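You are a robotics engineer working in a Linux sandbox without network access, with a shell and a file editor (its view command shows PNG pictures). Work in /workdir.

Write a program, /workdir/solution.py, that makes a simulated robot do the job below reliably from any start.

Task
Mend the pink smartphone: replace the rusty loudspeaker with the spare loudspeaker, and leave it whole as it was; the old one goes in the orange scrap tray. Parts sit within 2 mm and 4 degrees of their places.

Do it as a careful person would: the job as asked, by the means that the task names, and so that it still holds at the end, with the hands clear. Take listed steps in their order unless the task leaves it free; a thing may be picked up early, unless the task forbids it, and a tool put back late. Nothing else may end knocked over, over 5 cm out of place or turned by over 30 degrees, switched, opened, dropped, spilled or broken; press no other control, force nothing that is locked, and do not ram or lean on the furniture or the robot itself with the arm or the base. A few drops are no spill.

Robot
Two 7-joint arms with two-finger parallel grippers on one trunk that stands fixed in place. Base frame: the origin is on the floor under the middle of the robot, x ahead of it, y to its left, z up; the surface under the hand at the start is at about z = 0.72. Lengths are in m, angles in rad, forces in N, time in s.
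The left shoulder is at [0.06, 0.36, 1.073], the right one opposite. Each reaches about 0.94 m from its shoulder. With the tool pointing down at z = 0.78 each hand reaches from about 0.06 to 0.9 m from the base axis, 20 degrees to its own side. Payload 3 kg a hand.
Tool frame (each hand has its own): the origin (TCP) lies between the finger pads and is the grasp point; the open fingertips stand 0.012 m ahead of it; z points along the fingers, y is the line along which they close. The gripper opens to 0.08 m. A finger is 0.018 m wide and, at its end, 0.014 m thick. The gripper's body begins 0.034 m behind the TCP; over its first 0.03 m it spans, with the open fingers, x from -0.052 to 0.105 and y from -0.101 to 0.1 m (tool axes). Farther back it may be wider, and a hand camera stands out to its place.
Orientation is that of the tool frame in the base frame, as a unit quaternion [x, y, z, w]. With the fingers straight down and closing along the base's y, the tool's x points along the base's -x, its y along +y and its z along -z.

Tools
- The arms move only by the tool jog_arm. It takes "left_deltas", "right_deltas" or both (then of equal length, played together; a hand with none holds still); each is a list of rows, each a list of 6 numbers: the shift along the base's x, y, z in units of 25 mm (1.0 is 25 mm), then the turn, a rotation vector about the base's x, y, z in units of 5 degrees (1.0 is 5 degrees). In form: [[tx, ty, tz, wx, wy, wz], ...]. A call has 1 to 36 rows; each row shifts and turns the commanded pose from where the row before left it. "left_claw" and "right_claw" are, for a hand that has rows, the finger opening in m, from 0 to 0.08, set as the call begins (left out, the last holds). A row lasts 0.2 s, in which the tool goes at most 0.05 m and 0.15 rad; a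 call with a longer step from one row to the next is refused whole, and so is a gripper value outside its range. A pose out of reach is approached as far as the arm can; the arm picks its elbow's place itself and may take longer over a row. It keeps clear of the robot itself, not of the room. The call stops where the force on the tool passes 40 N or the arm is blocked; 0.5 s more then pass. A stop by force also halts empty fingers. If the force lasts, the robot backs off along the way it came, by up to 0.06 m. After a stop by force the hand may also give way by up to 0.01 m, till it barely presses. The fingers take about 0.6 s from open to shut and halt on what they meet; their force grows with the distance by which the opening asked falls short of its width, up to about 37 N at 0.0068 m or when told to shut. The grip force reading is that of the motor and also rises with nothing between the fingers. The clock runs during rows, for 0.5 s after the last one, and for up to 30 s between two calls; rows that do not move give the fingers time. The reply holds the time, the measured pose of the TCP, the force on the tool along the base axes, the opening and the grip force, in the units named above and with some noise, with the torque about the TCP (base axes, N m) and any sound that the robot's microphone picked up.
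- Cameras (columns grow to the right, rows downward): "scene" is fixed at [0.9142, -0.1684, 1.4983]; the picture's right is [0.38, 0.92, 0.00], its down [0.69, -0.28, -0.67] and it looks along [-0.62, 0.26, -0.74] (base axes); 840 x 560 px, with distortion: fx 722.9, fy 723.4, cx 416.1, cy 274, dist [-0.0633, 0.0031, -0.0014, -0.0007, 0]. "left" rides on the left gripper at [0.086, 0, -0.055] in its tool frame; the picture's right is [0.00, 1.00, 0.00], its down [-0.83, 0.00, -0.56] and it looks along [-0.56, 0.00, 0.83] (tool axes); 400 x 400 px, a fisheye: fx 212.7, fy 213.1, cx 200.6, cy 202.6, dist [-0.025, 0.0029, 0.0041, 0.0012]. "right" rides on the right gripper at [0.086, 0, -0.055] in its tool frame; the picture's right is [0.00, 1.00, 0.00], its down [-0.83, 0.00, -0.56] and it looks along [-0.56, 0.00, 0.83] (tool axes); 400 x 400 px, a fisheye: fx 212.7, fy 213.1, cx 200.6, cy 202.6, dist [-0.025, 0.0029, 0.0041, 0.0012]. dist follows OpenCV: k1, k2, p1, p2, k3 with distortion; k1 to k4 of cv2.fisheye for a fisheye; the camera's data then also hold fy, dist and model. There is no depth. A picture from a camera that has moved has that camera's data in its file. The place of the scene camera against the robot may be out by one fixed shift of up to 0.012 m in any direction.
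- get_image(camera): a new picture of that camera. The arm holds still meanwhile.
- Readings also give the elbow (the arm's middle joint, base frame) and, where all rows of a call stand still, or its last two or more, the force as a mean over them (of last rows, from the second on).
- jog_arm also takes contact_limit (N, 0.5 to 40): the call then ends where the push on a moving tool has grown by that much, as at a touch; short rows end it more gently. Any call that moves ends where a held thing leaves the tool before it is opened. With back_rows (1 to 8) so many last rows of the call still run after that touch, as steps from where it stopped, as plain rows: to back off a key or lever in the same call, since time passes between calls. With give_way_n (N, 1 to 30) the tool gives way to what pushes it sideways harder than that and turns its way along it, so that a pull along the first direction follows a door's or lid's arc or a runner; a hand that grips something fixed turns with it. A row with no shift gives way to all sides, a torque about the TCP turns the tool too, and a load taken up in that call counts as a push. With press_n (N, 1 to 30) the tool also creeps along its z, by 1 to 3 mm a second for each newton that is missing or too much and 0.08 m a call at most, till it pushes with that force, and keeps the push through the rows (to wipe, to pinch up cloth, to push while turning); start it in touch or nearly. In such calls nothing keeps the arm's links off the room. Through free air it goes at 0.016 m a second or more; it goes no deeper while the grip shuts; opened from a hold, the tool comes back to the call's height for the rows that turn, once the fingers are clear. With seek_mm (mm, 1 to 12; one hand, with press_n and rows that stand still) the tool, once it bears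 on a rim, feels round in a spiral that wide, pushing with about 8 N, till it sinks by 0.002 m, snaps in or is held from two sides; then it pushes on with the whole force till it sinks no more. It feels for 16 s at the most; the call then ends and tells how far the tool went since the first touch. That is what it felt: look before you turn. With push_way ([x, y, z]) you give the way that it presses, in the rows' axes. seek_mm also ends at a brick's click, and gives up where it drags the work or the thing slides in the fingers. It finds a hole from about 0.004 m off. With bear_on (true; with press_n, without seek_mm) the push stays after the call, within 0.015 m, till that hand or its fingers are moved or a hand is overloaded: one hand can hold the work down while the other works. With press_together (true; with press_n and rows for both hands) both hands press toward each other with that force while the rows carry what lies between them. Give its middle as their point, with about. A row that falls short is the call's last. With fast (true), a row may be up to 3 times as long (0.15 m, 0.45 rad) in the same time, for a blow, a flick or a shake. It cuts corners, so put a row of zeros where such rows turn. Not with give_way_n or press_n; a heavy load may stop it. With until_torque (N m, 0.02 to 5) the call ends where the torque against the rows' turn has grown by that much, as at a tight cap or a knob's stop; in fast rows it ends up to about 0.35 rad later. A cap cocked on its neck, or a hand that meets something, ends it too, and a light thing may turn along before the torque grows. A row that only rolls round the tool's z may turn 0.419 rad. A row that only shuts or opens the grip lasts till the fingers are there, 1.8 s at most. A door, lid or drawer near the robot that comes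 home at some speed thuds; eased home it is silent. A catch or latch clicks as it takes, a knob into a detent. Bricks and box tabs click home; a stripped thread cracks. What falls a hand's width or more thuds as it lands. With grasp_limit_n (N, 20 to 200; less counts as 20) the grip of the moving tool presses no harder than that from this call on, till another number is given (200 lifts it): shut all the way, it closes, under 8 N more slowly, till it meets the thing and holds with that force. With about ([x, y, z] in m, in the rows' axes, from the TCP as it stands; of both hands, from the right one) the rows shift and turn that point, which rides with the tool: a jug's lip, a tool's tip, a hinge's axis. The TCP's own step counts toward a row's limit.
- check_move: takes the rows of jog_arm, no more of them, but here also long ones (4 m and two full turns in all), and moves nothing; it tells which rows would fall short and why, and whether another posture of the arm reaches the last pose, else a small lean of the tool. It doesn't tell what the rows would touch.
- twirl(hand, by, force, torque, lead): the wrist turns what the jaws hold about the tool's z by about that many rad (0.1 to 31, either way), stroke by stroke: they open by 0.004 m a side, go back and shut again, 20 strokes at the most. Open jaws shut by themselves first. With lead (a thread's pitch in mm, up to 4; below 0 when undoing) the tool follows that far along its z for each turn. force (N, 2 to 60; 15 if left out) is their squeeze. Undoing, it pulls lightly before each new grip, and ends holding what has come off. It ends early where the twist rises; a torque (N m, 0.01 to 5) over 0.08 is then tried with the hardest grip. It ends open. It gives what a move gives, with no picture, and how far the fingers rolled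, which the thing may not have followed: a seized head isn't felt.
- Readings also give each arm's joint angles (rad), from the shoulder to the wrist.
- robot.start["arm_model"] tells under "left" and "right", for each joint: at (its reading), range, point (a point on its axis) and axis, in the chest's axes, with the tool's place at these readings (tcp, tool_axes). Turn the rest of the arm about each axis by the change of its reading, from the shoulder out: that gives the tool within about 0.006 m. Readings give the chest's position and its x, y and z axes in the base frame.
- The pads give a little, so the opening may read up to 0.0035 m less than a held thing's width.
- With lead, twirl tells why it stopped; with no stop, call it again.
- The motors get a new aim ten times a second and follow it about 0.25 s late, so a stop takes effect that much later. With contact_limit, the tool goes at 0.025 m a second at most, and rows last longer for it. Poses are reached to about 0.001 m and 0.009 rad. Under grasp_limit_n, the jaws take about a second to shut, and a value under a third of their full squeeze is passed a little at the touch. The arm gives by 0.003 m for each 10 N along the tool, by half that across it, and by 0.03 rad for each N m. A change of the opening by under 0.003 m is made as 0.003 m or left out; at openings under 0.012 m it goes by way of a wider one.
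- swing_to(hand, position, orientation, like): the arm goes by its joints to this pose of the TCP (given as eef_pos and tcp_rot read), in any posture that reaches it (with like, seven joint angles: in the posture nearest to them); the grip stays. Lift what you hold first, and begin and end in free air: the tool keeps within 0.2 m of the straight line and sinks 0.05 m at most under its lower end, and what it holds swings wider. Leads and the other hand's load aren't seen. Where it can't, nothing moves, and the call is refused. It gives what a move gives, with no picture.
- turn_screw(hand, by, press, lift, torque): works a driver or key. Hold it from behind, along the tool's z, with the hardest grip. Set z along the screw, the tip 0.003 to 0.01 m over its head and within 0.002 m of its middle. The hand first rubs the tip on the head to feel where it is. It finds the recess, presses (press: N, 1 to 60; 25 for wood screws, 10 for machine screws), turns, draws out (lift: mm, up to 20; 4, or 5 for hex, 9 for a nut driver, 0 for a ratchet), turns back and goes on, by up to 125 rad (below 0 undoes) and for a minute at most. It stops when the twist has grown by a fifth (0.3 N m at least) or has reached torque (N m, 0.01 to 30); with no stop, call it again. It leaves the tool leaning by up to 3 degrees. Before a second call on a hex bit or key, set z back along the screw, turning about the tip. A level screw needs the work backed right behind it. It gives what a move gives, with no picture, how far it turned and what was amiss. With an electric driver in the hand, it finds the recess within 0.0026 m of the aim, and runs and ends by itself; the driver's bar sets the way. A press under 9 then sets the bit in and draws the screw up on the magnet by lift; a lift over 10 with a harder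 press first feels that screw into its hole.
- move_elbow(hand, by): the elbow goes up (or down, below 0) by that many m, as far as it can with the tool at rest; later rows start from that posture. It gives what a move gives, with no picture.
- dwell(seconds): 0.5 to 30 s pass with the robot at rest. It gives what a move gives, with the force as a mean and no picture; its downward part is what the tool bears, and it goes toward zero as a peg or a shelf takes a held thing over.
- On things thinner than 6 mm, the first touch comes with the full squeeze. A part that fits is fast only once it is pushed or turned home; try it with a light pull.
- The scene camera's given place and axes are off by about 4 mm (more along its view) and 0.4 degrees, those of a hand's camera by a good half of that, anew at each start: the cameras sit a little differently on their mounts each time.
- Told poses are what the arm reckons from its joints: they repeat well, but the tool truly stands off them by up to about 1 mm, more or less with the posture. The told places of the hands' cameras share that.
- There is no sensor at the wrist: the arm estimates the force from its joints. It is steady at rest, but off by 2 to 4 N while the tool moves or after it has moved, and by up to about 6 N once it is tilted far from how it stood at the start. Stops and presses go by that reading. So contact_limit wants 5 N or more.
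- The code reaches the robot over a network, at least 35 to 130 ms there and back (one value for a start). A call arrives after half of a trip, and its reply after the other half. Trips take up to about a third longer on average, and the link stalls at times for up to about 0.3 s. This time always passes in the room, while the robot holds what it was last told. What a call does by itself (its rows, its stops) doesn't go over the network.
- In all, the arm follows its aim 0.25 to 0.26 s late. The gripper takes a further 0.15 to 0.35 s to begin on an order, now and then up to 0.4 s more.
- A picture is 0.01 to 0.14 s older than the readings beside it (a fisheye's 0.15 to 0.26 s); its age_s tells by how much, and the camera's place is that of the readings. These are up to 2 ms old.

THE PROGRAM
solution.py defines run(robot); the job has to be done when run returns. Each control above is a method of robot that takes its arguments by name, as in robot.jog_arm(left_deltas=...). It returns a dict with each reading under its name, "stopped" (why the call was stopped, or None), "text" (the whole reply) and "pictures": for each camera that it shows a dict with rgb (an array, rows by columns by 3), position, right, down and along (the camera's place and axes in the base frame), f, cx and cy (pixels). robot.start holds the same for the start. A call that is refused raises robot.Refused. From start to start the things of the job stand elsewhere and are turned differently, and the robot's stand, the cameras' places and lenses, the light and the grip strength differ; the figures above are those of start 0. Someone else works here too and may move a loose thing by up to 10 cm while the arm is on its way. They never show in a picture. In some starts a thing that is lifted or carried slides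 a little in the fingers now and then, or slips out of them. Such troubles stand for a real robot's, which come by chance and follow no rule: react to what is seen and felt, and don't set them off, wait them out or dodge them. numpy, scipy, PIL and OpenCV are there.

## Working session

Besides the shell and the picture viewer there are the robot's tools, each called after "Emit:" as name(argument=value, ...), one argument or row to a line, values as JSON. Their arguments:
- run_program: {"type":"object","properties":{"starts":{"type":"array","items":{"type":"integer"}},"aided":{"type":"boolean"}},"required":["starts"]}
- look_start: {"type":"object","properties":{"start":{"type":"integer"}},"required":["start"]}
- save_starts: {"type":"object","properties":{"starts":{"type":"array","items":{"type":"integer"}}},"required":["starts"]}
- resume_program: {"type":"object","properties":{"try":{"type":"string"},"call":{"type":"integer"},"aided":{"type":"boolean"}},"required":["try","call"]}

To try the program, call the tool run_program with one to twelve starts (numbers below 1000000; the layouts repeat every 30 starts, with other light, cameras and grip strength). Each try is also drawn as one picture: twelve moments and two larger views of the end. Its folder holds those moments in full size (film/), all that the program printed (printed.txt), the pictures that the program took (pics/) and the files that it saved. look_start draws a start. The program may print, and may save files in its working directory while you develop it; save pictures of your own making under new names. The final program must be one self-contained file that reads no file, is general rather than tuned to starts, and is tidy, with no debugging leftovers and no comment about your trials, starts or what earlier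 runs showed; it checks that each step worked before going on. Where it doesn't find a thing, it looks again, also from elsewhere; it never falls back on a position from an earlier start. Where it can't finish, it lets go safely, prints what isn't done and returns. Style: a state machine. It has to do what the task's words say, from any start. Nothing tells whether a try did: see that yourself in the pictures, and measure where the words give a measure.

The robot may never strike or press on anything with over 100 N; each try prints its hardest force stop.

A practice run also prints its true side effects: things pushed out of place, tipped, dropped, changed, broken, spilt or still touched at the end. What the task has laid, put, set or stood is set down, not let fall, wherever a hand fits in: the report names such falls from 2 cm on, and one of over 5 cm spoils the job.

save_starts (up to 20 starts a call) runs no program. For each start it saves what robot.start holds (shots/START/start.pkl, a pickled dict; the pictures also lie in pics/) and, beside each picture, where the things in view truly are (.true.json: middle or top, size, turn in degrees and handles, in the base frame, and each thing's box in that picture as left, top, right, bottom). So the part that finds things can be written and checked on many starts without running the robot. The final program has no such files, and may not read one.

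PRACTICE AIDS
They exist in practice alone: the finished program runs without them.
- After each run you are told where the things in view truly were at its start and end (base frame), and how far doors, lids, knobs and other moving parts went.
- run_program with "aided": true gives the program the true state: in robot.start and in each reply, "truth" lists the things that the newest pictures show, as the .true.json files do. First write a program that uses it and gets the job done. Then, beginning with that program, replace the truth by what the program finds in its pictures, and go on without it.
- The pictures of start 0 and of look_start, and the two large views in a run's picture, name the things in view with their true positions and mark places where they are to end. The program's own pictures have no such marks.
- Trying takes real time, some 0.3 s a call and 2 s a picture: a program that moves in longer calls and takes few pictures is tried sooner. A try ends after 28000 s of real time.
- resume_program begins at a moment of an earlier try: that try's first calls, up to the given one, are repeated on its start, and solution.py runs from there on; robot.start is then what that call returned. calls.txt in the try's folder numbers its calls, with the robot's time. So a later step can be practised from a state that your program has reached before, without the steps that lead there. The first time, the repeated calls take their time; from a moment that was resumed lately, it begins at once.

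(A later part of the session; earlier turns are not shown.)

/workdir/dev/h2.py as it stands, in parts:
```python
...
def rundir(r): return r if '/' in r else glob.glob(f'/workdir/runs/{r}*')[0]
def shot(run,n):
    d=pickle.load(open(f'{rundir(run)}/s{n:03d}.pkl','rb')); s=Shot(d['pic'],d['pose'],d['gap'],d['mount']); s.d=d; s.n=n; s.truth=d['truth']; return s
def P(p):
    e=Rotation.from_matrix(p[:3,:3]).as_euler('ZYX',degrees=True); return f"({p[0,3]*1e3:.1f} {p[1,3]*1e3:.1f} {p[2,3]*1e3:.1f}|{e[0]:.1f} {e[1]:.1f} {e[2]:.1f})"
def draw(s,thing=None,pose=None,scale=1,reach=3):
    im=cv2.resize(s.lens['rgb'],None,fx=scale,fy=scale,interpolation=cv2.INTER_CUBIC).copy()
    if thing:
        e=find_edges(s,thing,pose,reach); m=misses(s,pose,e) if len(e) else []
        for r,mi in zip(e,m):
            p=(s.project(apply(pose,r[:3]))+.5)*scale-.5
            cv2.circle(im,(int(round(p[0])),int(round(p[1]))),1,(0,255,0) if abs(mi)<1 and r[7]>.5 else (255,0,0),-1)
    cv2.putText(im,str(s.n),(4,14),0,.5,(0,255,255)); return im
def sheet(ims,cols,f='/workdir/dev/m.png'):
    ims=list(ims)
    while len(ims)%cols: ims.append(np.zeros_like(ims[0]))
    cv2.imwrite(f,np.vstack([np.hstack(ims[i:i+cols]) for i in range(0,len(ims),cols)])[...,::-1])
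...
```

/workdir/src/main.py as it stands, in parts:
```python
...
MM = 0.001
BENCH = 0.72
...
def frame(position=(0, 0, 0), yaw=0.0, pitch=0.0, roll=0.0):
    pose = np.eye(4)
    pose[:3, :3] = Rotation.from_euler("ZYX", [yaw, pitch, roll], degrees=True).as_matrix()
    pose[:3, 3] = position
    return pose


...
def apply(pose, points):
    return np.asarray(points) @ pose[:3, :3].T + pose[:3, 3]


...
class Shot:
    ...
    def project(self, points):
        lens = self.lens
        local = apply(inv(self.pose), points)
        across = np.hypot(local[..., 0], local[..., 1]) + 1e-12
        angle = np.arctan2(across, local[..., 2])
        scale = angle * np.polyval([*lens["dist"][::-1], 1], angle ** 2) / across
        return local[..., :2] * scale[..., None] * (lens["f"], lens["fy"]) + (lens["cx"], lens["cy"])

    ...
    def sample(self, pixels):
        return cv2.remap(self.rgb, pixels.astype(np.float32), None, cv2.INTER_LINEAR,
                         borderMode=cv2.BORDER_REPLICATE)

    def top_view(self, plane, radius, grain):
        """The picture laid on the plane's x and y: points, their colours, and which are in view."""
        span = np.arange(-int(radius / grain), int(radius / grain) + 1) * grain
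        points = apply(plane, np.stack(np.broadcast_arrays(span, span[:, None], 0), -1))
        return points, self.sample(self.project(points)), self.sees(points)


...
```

```bash
cd /workdir; cat dev/h2.py; cat dev/v4.py; cat dev/v5.py; ls runs | tail -30; grep -l "slipped" runs/*/log.txt runs/*/printed.txt 2>/dev/null
```

```text
import sys,pickle,glob,os; sys.path.insert(0,'/workdir/src')
from main import *
np.set_printoptions(suppress=True,linewidth=200)
THINGS=dict(closed=CLOSED_PHONE,open=OPEN_PHONE,tray=TRAY,cover=COVER,spare=SPARE,rusty=RUSTY)
def rundir(r): return r if '/' in r else glob.glob(f'/workdir/runs/{r}*')[0]
def shot(run,n):
    d=pickle.load(open(f'{rundir(run)}/s{n:03d}.pkl','rb')); s=Shot(d['pic'],d['pose'],d['gap'],d['mount']); s.d=d; s.n=n; s.truth=d['truth']; return s
def P(p):
    e=Rotation.from_matrix(p[:3,:3]).as_euler('ZYX',degrees=True); return f"({p[0,3]*1e3:.1f} {p[1,3]*1e3:.1f} {p[2,3]*1e3:.1f}|{e[0]:.1f} {e[1]:.1f} {e[2]:.1f})"
def draw(s,thing=None,pose=None,scale=1,reach=3):
    im=cv2.resize(s.lens['rgb'],None,fx=scale,fy=scale,interpolation=cv2.INTER_CUBIC).copy()
    if thing:
        e=find_edges(s,thing,pose,reach); m=misses(s,pose,e) if len(e) else []
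        for r,mi in zip(e,m):
            p=(s.project(apply(pose,r[:3]))+.5)*scale-.5
            cv2.circle(im,(int(round(p[0])),int(round(p[1]))),1,(0,255,0) if abs(mi)<1 and r[7]>.5 else (255,0,0),-1)
    cv2.putText(im,str(s.n),(4,14),0,.5,(0,255,255)); return im
def sheet(ims,cols,f='/workdir/dev/m.png'):
    ims=list(ims)
    while len(ims)%cols: ims.append(np.zeros_like(ims[0]))
    cv2.imwrite(f,np.vstack([np.hstack(ims[i:i+cols]) for i in range(0,len(ims),cols)])[...,::-1])
def old_shot(run,name):
    d=pickle.load(open(f'{run}/{name}.pkl','rb')); L=d['last']; mounts,_=pickle.load(open(run+'/cal.pk','rb'))
    h=min(('left','right'),key=lambda h:norm(np.array(L[h+'_eef_pos'])-d['pic']['position']))
    T=frame(L[h+'_eef_pos']); T[:3,:3]=Rotation.from_quat(L[h+'_tcp_rot']).as_matrix()
    s=Shot(d['pic'],T@FLIP,L[h+'_finger_gap'],mounts[h]); s.truth={t['name']:t for t in d['truth'] or [] if 'centre' in t}; s.n=name; return s
OLD_RUNS=['/workdir/runs/013_start9']+sorted(glob.glob('/workdir/runs/014_*'))
if __name__=='__main__':
    sc=float(sys.argv[2]); sheet([draw(shot(sys.argv[1],int(n)),scale=sc) for n in sys.argv[4:]],int(sys.argv[3]))
from h2 import *
import re
def nxt(run,pat,k):
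    L=open(rundir(run)+'/log.txt').read().split('\n'); idx=[i for i,l in enumerate(L) if pat in l][k]
    for l in L[idx:]:
        m=re.search(r'fit .*\[(\d+), (\d+)\]',l)
        if m: return int(m[1]),int(m[2])
ims=[]
for run,pat,k in (('021_start11',"DROP in 'scrap",1),('021_start15',"DROP in 'scrap",0),('021_start17',"DROP in 'bring",0),('021_start16',"DROP in 'bring",1)):
    for n in nxt(run,pat,k): ims.append(draw(shot(run,n)))
sheet(ims,4)
from h2 import *
s=shot('021_start17',278)
for k in ('loudspeaker rest','spare loudspeaker','orange scrap tray','phone holder','battery charger','repair ticket'):
    if k in s.truth: print(s.truth[k])
a=cv2.imread('/workdir/shots/6/pics/000_scene.png')[...,::-1]; b=cv2.imread('/workdir/shots/6/pics/000_right.png')[...,::-1]
b=cv2.resize(b,(560,560)); cv2.imwrite('m.png',np.hstack([a,b])[...,::-1])
013_start9
014_start0
014_start11
014_start13
014_start16
014_start34
014_start6
015_start11
016_start11
017_start0
018_start1
018_start3
018_start4
018_start5
018_start7
018_start8
019_start5
020_start10
020_start12
020_start14
020_start2
020_start5
020_start9
021_start11
021_start13
021_start15
021_start16
021_start17
021_start6
022_start0
runs/017_start0/log.txt
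runs/020_start2/log.txt
runs/021_start11/log.txt
runs/021_start13/log.txt
runs/021_start15/log.txt
runs/021_start16/log.txt
runs/021_start17/log.txt
runs/021_start6/log.txt
runs/017_start0/printed.txt
runs/020_start2/printed.txt
runs/021_start11/printed.txt
runs/021_start13/printed.txt
runs/021_start15/printed.txt
runs/021_start16/printed.txt
runs/021_start17/printed.txt
runs/021_start6/printed.txt
```

```bash
cd /workdir/dev; cat > w1.py <<'E'
from h2 import *
CASES=[('021_start11',196,198),('021_start15',188,190),('021_start17',278,280),('021_start13',279,281),('021_start6',294,296),('021_start16',296,298)]
if __name__=='__main__':
    ims=[]
    for run,a,b in CASES:
        for n in (a,b):
            s=shot(run,n); ims.append(draw(s))
        print(run,{k:(v['centre'],v.get('yaw'),v.get('tilt')) for k,v in s.truth.items() if 'loudspeaker' in k and 'rest' not in k})
    print(s.truth['spare loudspeaker'])
    sheet(ims,4)
E
python3 w1.py; grep -n -B6 -A8 "slipped" ../runs/017_start0/log.txt ../runs/020_start2/log.txt | cut -c1-230
```

```text
021_start11 {'spare loudspeaker': ([0.541, -0.079, 0.731], -79.0, 0), 'rusty loudspeaker': ([0.426, 0.082, 0.723], 103.0, 180)}
021_start15 {'spare loudspeaker': ([0.451, -0.123, 0.731], -121.0, 0), 'rusty loudspeaker': ([0.531, 0.038, 0.73], -168.0, 90)}
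021_start17 {'spare loudspeaker': ([0.354, -0.036, 0.74], -90.0, 48), 'rusty loudspeaker': ([0.369, 0.201, 0.727], -90.0, 0)}
021_start13 {'spare loudspeaker': ([0.525, -0.244, 0.731], -30.0, 18), 'rusty loudspeaker': ([0.523, 0.024, 0.727], -88.0, 0)}
021_start6 {'spare loudspeaker': ([0.368, -0.02, 0.737], -89.0, 0), 'rusty loudspeaker': ([0.373, 0.221, 0.727], -93.0, 0)}
021_start16 {'spare loudspeaker': ([0.498, -0.034, 0.759], -86.0, 6), 'rusty loudspeaker': ([0.47, 0.2, 0.727], -90.0, 0)}
{'name': 'spare loudspeaker', 'centre': [0.498, -0.034, 0.759], 'size': [0.02, 0.05, 0.006], 'yaw': -86.0, 'tilt': 6, 'foot_top_z': [0.754, 0.763]}
../runs/017_start0/log.txt-70-[240 339s]   fit back cover [238, 240] 0152 (498.4 288.6 719.5|0.6 0.0 0.0) d (-0.0 -0.0 -0.0|-0.0 0.0 0.0) q=0.99 truth [0.499, 0.289, 0.724] 0.0 t0 
../runs/017_start0/log.txt-71-[243 342s]   fit back cover [243] 015 (498.3 289.0 720.0|0.6 0.0 0.0) d (-0.1 0.4 0.0|-0.0 0.0 0.0) q=0.99 truth [0.499, 0.289, 0.724] 0.0 t0 
../runs/017_start0/log.txt-72-[247 347s]    left align (498.7 291.1 741.8|-89.5 -20.1 -0.0) err (-0.3 0.4 -0.6|-0.1 -0.1 -0.1) F [-1.7, 1.4, -2.9] gap 0.072  
../runs/017_start0/log.txt-73-[248 349s]    left lower (497.8 290.9 735.4|-89.1 -19.7 0.2) err (0.4 -0.5 0.8|0.2 0.3 0.3) F [-0.2, 1.0, -3.4] gap 0.072 True 
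../runs/017_start0/log.txt-74-[249 351s] == fit the cover cpu 23
../runs/017_start0/log.txt-75-[251 356s]    ! jog_arm ['left_deltas'] ['stopped in row 16 (left hand): the held thing left the tool; the commanded pose is now the measured one']
../runs/017_start0/log.txt:76:fit the cover: the back cover slipped out of the fingers
../runs/017_start0/log.txt-77-[251 356s]    right ease (420.5 -499.8 999.6|90.0 0.0 0.2)  F [0.5, 0.8, -2.3] gap 0.0  
../runs/017_start0/log.txt-78-[251 356s]    left ease (499.0 -4.7 780.5|-89.9 -20.1 -0.1)  F [-0.9, 0.1, -2.8] gap 0.0434  
../runs/017_start0/log.txt-79-[252 357s] == press the cover home cpu 23
../runs/017_start0/log.txt-80-[258 363s]   fit back cover [255, 258] 012345 (499.3 22.4 754.3|0.1 -0.7 -4.5) d (0.3 2.0 2.8|0.1 -0.7 -4.5) q=1.00 truth [0.5, 0.023, 0.758] 0.0 t4 
../runs/017_start0/log.txt-81-press the cover home: the back cover is not in its seat
../runs/017_start0/log.txt-82-[258 363s]    right ease (420.1 -500.4 999.7|89.8 -0.1 0.1)  F [0.2, 1.1, -0.6] gap 0.0  
../runs/017_start0/log.txt-83-[258 363s]    left ease (499.0 -47.5 823.8|-90.0 0.2 0.3)  F [0.7, -0.1, -2.0] gap 0.0799  
../runs/017_start0/log.txt-84-[258 363s] == fetch the cover cpu 24
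--
../runs/020_start2/log.txt-31-[118 172s]   fit rusty loudspeaker [118] 015 (499.6 -129.9 754.0|-0.1 0.0 0.0) d (-0.9 0.3 0.0|-0.2 0.0 0.0) q=1.00 truth [0.5, -0.13, 0.757] 0.0 t0 
../runs/020_start2/log.txt-32-[121 177s]    right align (499.3 -130.1 778.7|90.2 -0.0 0.2) err (-0.2 0.3 0.2|0.2 -0.0 0.2) F [-1.1, 0.5, -0.6] gap 0.062  
../runs/020_start2/log.txt-33-[122 178s]    right lower (499.1 -130.3 768.9|90.2 -0.0 0.2) err (-0.4 0.5 0.4|0.2 -0.0 0.2) F [-2.0, 0.0, -0.3] gap 0.062 0.00040000000000006697 
../runs/020_start2/log.txt-34-[126 183s]    ! jog_arm ['right_deltas'] ['heard: pop']
../runs/020_start2/log.txt-35-[134 196s] == scrap the rusty one cpu 5
../runs/020_start2/log.txt-36-[135 197s]    ! jog_arm ['right_deltas'] ['stopped in row 7 (right hand): the held thing left the tool; the commanded pose is now the measured one']
../runs/020_start2/log.txt:37:scrap the rusty one: the rusty loudspeaker slipped out of the fingers
../runs/020_start2/log.txt-38-[136 198s] == check the tray cpu 5
../runs/020_start2/log.txt-39-[142 204s]   fit rusty loudspeaker [140, 142] 012345 (488.4 -44.9 758.3|2.6 1.1 -1.2) d (0.0 -0.7 4.3|2.6 1.1 -1.2) q=1.00 truth [0.489, -0.045, 0.761] 3.0 t4 
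../runs/020_start2/log.txt-40-[142 204s]   fit rusty loudspeaker [140, 142] 0125 (488.4 -44.8 758.4|2.4 0.0 0.0) d (0.1 0.1 0.1|-0.2 0.0 0.0) q=1.00 truth [0.489, -0.045, 0.761] 3.0 t4 
../runs/020_start2/log.txt-41-[147 210s]   fit scrap tray [145, 147] 015 (469.5 100.5 720.0|0.0 0.0 0.0) d (-0.4 0.6 0.0|0.0 0.0 0.0) q=0.90 truth [0.47, 0.1, 0.732] 0.0 t0 
../runs/020_start2/log.txt-42-check the tray: the rusty loudspeaker is not in the tray
../runs/020_start2/log.txt-43-[147 210s] == regain the rusty one cpu 6
../runs/020_start2/log.txt-44-[152 213s]   fit rusty loudspeaker [150, 152] 012345 (488.1 -44.7 757.4|2.8 1.1 -2.2) d (-0.3 -1.2 3.4|2.8 1.1 -2.2) q=0.99 truth [0.489, -0.045, 0.761] 3.0 t4 
../runs/020_start2/log.txt-45-[152 213s]   fit rusty loudspeaker [150, 152] 0125 (488.2 -44.5 757.4|2.4 0.0 0.0) d (0.1 0.2 0.0|-0.3 0.0 0.0) q=1.00 truth [0.489, -0.045, 0.761] 3.0 t4 
```

View /workdir/dev/m.png

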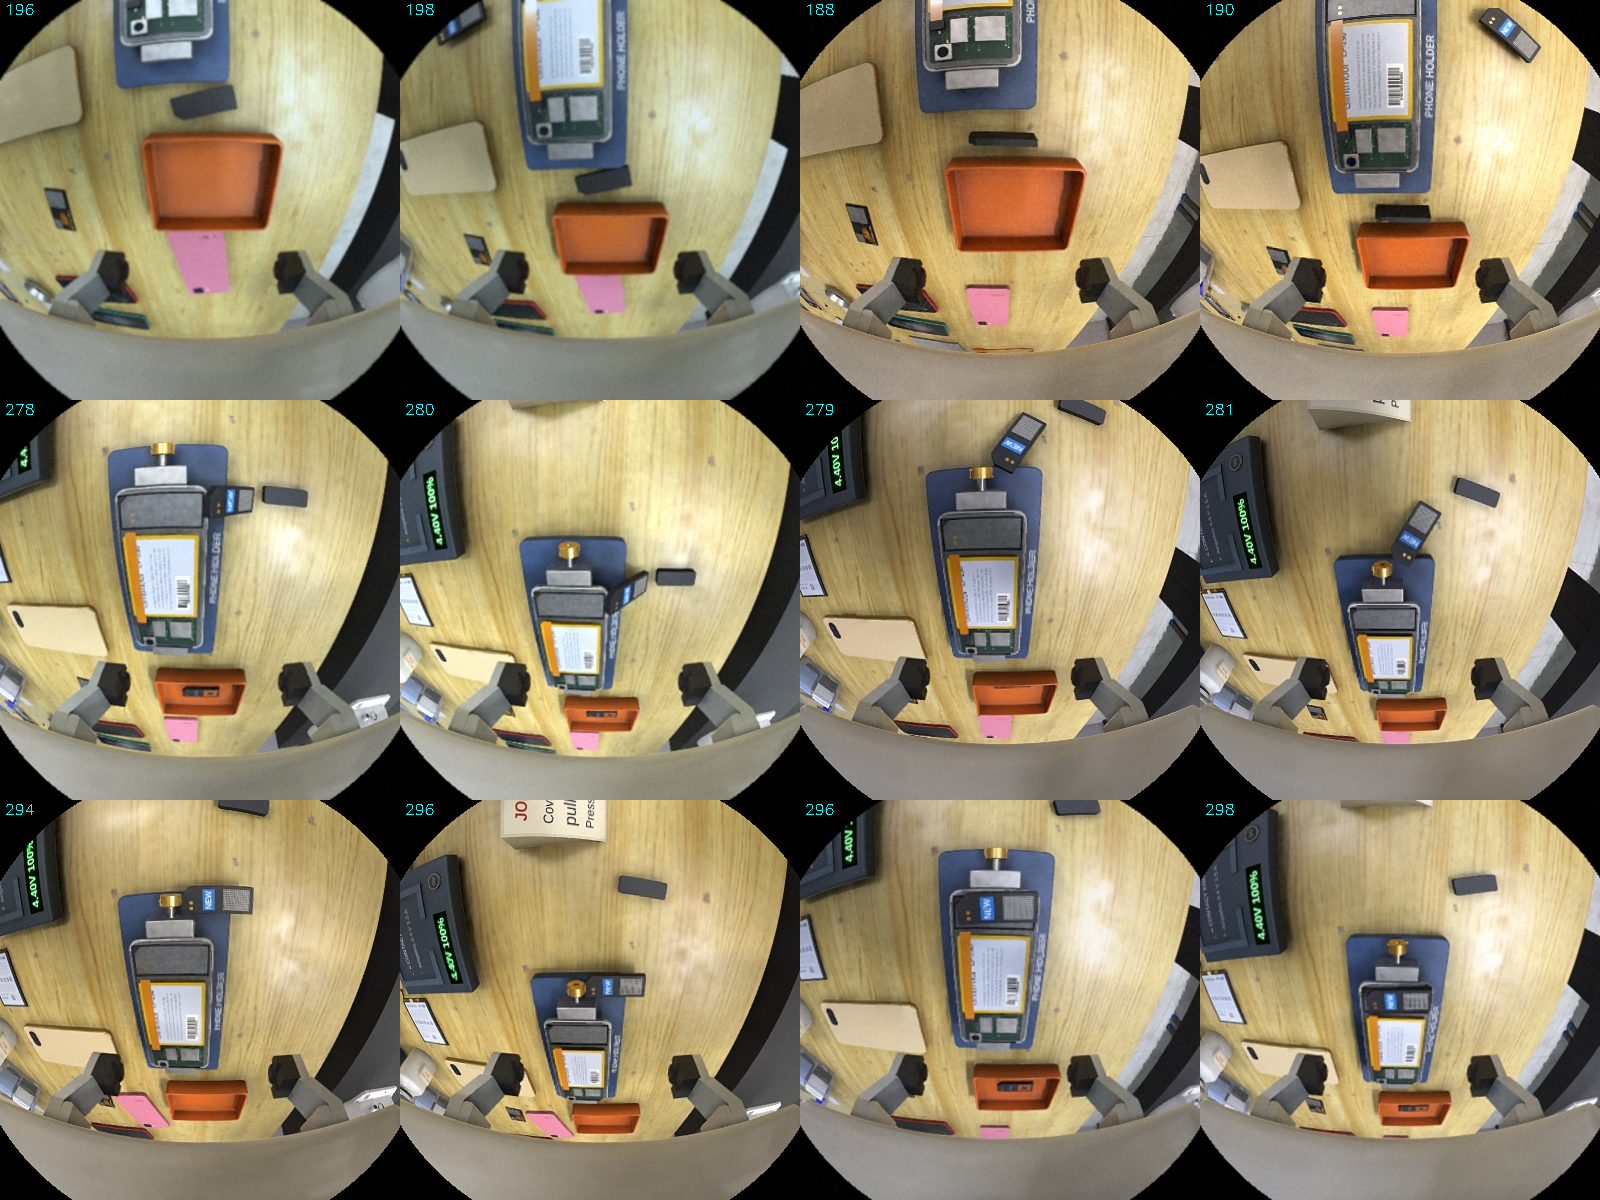

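```bash
cd /workdir/dev; cat > w2.py <<'E'
from h2 import *
from w1 import CASES
import time
SIZE=np.array([50,20,5.5])*MM
grid=np.stack(np.meshgrid(*(np.r_[-1,np.linspace(-e,e,n),1] for e,n in ((0.75,6),(0.5,3),(0,1)))),-1).reshape(-1,3)
grid=grid[abs(np.trunc(grid)).sum(1)==2]
PTS,SIGN=grid*SIZE/2,np.trunc(grid)
def outline_score(shots,centres,turns,band):
    R=turns.as_matrix(); total=0
    for shot in shots:
        eye=np.einsum('nij,ni->nj',R,shot.eye-centres)
        on=((eye[:,None]-PTS)*SIGN>0).sum(-1)==1
        inner,outer=(shot.sample(shot.project(centres[:,None]+(PTS+k*SIGN)@R.transpose(0,2,1))).max(-1)+5 for k in (-0.0012,band))
        dark=np.clip((0.55-inner/np.percentile(shot.rgb.max(-1),75))/0.15,0,1)
        total=total+(np.clip(np.log(outer/inner)/0.6,0,1)*dark*on).sum(1)/np.maximum(on.sum(1),1)
    return total/len(shots)
def search(shots,centre,radius=0.07,N=30000,seed=0,rounds=3):
    rng=np.random.default_rng(seed)
    C,T,S=[],[],[]
    for _ in range(rounds):
        c=np.r_[centre[:2],BENCH+0.02]+rng.uniform(-1,1,(N,3))*(radius,radius,0.018)
        t=Rotation.from_euler('ZYX',rng.uniform(-1,1,(N,3))*(90,50,90),degrees=True)
        C.append(c);T.append(t);S.append(outline_score(shots,c,t,0.004))
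    c,t,s=np.vstack(C),Rotation.concatenate(T),np.concatenate(S)
    keep=np.argsort(-s)[:200]; c,t=c[keep],t[keep]
    for spread in np.geomspace(1,0.08,12):
        K=len(c); M=60
        c2=np.repeat(c,M,0)+rng.normal(0,0.004*spread,(K*M,3)); t2=t[np.repeat(np.arange(K),M)]*Rotation.from_rotvec(rng.normal(0,spread,(K*M,3))*(0.5,0.25,0.2))
        c2[:,2]=np.maximum(c2[:,2],BENCH+0.002)
        s=outline_score(shots,c2,t2,0.001+0.003*spread).reshape(K,M)
        i=np.arange(K)*M+s.argmax(1); c,t,s=c2[i],t2[i],s.max(1)
    best=[]
    for i in np.argsort(-s):
        if all(norm(c[i]-b[1][:3,3])>0.025 for b in best):
            p=frame(c[i]); p[:3,:3]=t[i].as_matrix(); best.append((s[i],p))
    return best[:4]
def drawbox(im,s,p,col,scale=1):
    cs=np.array([[x,y,z] for x in (-1,1) for y in (-1,1) for z in (-1,1)])*SIZE/2
    px=(s.project(apply(p,cs))+.5)*scale-.5
    for i in range(8):
        for j in range(i):
            if bin(i^j).count('1')==1: cv2.line(im,tuple(np.round(px[i]*16).astype(int)),tuple(np.round(px[j]*16).astype(int)),col,1,cv2.LINE_AA,4)
if __name__=='__main__':
    ims=[]
    for run,a,b in CASES:
        ss=[shot(run,a),shot(run,b)]; k='rusty loudspeaker' if a<200 else 'spare loudspeaker'
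        t0=time.time(); g=ss[0].d['places'][k]
        res=search(ss,g[:3,3]); tr=ss[1].truth[k]
        print(run,tr['centre'],tr['yaw']+90,tr['tilt'],'guess',P(g),f'{time.time()-t0:.1f}s')
        for sc,p in res: print(f'   {sc:.2f}',P(p))
        for s in ss:
            im=draw(s)
            for (sc,p),col in zip(res,((0,255,0),(255,0,0),(0,0,255))): drawbox(im,s,p,col)
            ims.append(im)
    sheet(ims,4)
E
python3 w2.py
```

```text
021_start11 [0.426, 0.082, 0.723] 193.0 180 guess (428.0 74.7 768.2|-1.5 0.1 0.1) 5.9s
   0.82 (426.7 82.6 722.0|16.2 12.7 -11.5)
   0.65 (381.6 115.1 762.6|-36.1 -65.2 22.0)
   0.60 (466.6 7.8 752.0|19.5 76.1 26.7)
   0.51 (372.1 129.9 735.0|-61.9 -49.5 37.0)
021_start15 [0.531, 0.038, 0.73] -78.0 90 guess (532.2 5.7 765.8|-0.2 0.1 -0.1) 5.8s
   0.91 (530.8 41.1 722.7|-0.7 1.0 -83.8)
   0.72 (572.5 -34.9 753.7|56.4 56.6 -45.3)
   0.70 (581.4 -34.0 729.6|37.3 63.5 -51.4)
   0.64 (480.0 80.9 756.1|79.3 -24.6 -47.9)
021_start17 [0.354, -0.036, 0.74] 0.0 48 guess (374.0 -33.8 766.1|1.5 0.2 -0.1) 5.4s
   0.84 (434.7 33.7 740.0|57.7 53.8 52.7)
   0.73 (365.9 -32.0 742.9|-71.9 -68.9 -142.0)
   0.64 (367.1 -45.0 766.1|-82.1 -54.9 56.2)
   0.59 (432.9 7.4 743.3|97.7 -20.1 68.5)
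021_start13 [0.525, -0.244, 0.731] 60.0 18 guess (536.6 -198.5 766.2|-0.6 0.1 -0.6) 5.2s
   0.83 (524.9 -243.9 730.0|59.3 -13.0 10.1)
   0.82 (578.1 -136.5 757.8|-92.9 -15.8 -78.6)
   0.77 (574.3 -172.8 766.7|80.5 33.8 79.7)
   0.73 (582.8 -157.1 743.3|72.7 34.6 52.3)
021_start6 [0.368, -0.02, 0.737] 1.0 0 guess (382.4 -20.9 765.8|-0.2 -0.1 0.1) 5.2s
   0.81 (432.0 37.6 746.2|71.4 33.5 57.4)
   0.73 (386.8 -16.3 735.7|103.5 74.7 138.6)
   0.67 (403.9 27.1 759.9|-4.0 -4.4 -41.6)
   0.62 (424.2 10.9 766.4|87.2 7.8 -103.8)
021_start16 [0.498, -0.034, 0.759] 4.0 6 guess (498.5 -34.1 767.3|1.3 0.2 0.5) 5.3s
   0.79 (522.1 -23.9 732.0|75.7 50.7 -23.4)
   0.75 (519.1 -32.9 758.4|-126.2 -53.4 -44.9)
   0.70 (530.9 20.7 752.3|88.7 10.5 92.1)
   0.65 (537.6 37.7 727.9|-58.0 65.9 147.2)
```

View /workdir/dev/m.png

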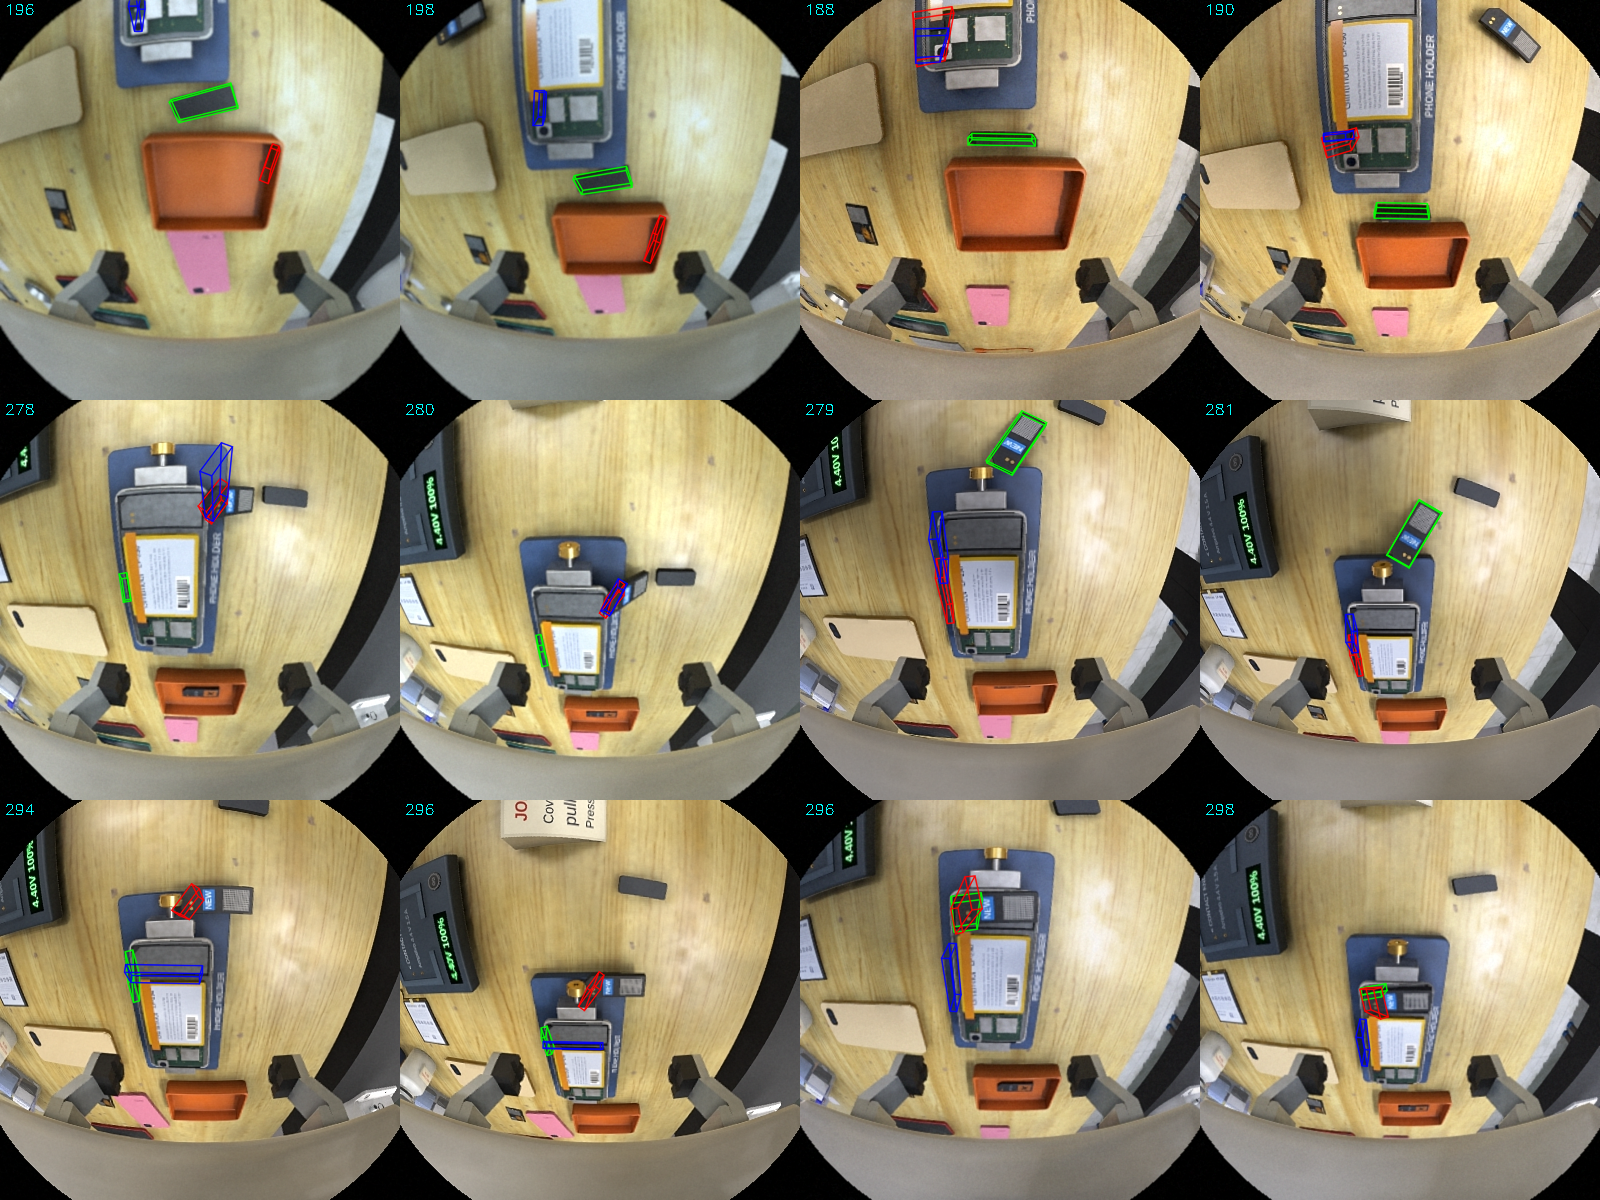

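```bash
cd /workdir/dev; cat > w3.py <<'E'
from h2 import *
import glob
ims=[]
for run in ('020_start2','020_start9','020_start14','020_start10'):
    fs=sorted(glob.glob(rundir(run)+'/s*.pkl')); n=int(fs[0][-7:-4]); s=shot(run,n)
    c=shot(run,int(fs[-1][-7:-4])).d['places']['phone']
    pts,col,seen=s.top_view(c,0.4,0.002)
    im=(col*seen[...,None]).astype(np.uint8)[::-1].copy()
    for k in range(0,401,50): cv2.line(im,(k,0),(k,5),(255,255,255)); cv2.line(im,(0,k),(5,k),(255,255,255))
    ims.append(im); print(P(c))
sheet(ims,4)
print({k:(np.round(np.array(v['centre'])-c[:3,3],3).tolist(),v['size']) for k,v in shot(run,int(fs[-1][-7:-4])).truth.items()})
E
python3 w3.py; cat x_pitch.py | head -40
```

```text
(500.0 -80.6 720.0|-0.1 0.0 0.0)
(550.6 -29.8 720.0|-0.1 0.0 0.0)
(449.9 -29.3 720.0|0.0 0.0 0.0)
(549.2 -80.8 720.0|-0.1 0.0 0.0)


def run(robot):
    w = World(robot); h = Hand(w, "left")
    h.stand_by((0.45, 0.05)); h.set_fingers(0.05)
    for p in (0, -25, -32, -38, -44, 40, 48, 55, 62):
        try:
            h.travel(frame((0.42, 0.3, BENCH + 0.07), -90, p))
            h.lower(frame((0.42, 0.3, BENCH + 0.005)))
            r = np.radians(abs(p))
            print(p, 'tcp', round((h.height - BENCH) * 1e3, 1), 'tips would be', round(12 * np.cos(r) + 9 * np.sin(r) + 1, 1), np.round(h.read('joint angles'), 1))
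            h.lift_to(BENCH + 0.07)
        except Setback as e:
            print(p, e); h.lift_to(BENCH + 0.08)
    h.park()Traceback (most recent call last):
  File "/workdir/dev/w3.py", line 12, in <module>
    print({k:(np.round(np.array(v['centre'])-c[:3,3],3).tolist(),v['size']) for k,v in shot(run,int(fs[-1][-7:-4])).truth.items()})
                                                                 ~^^^^^^^^
KeyError: 'size'
```

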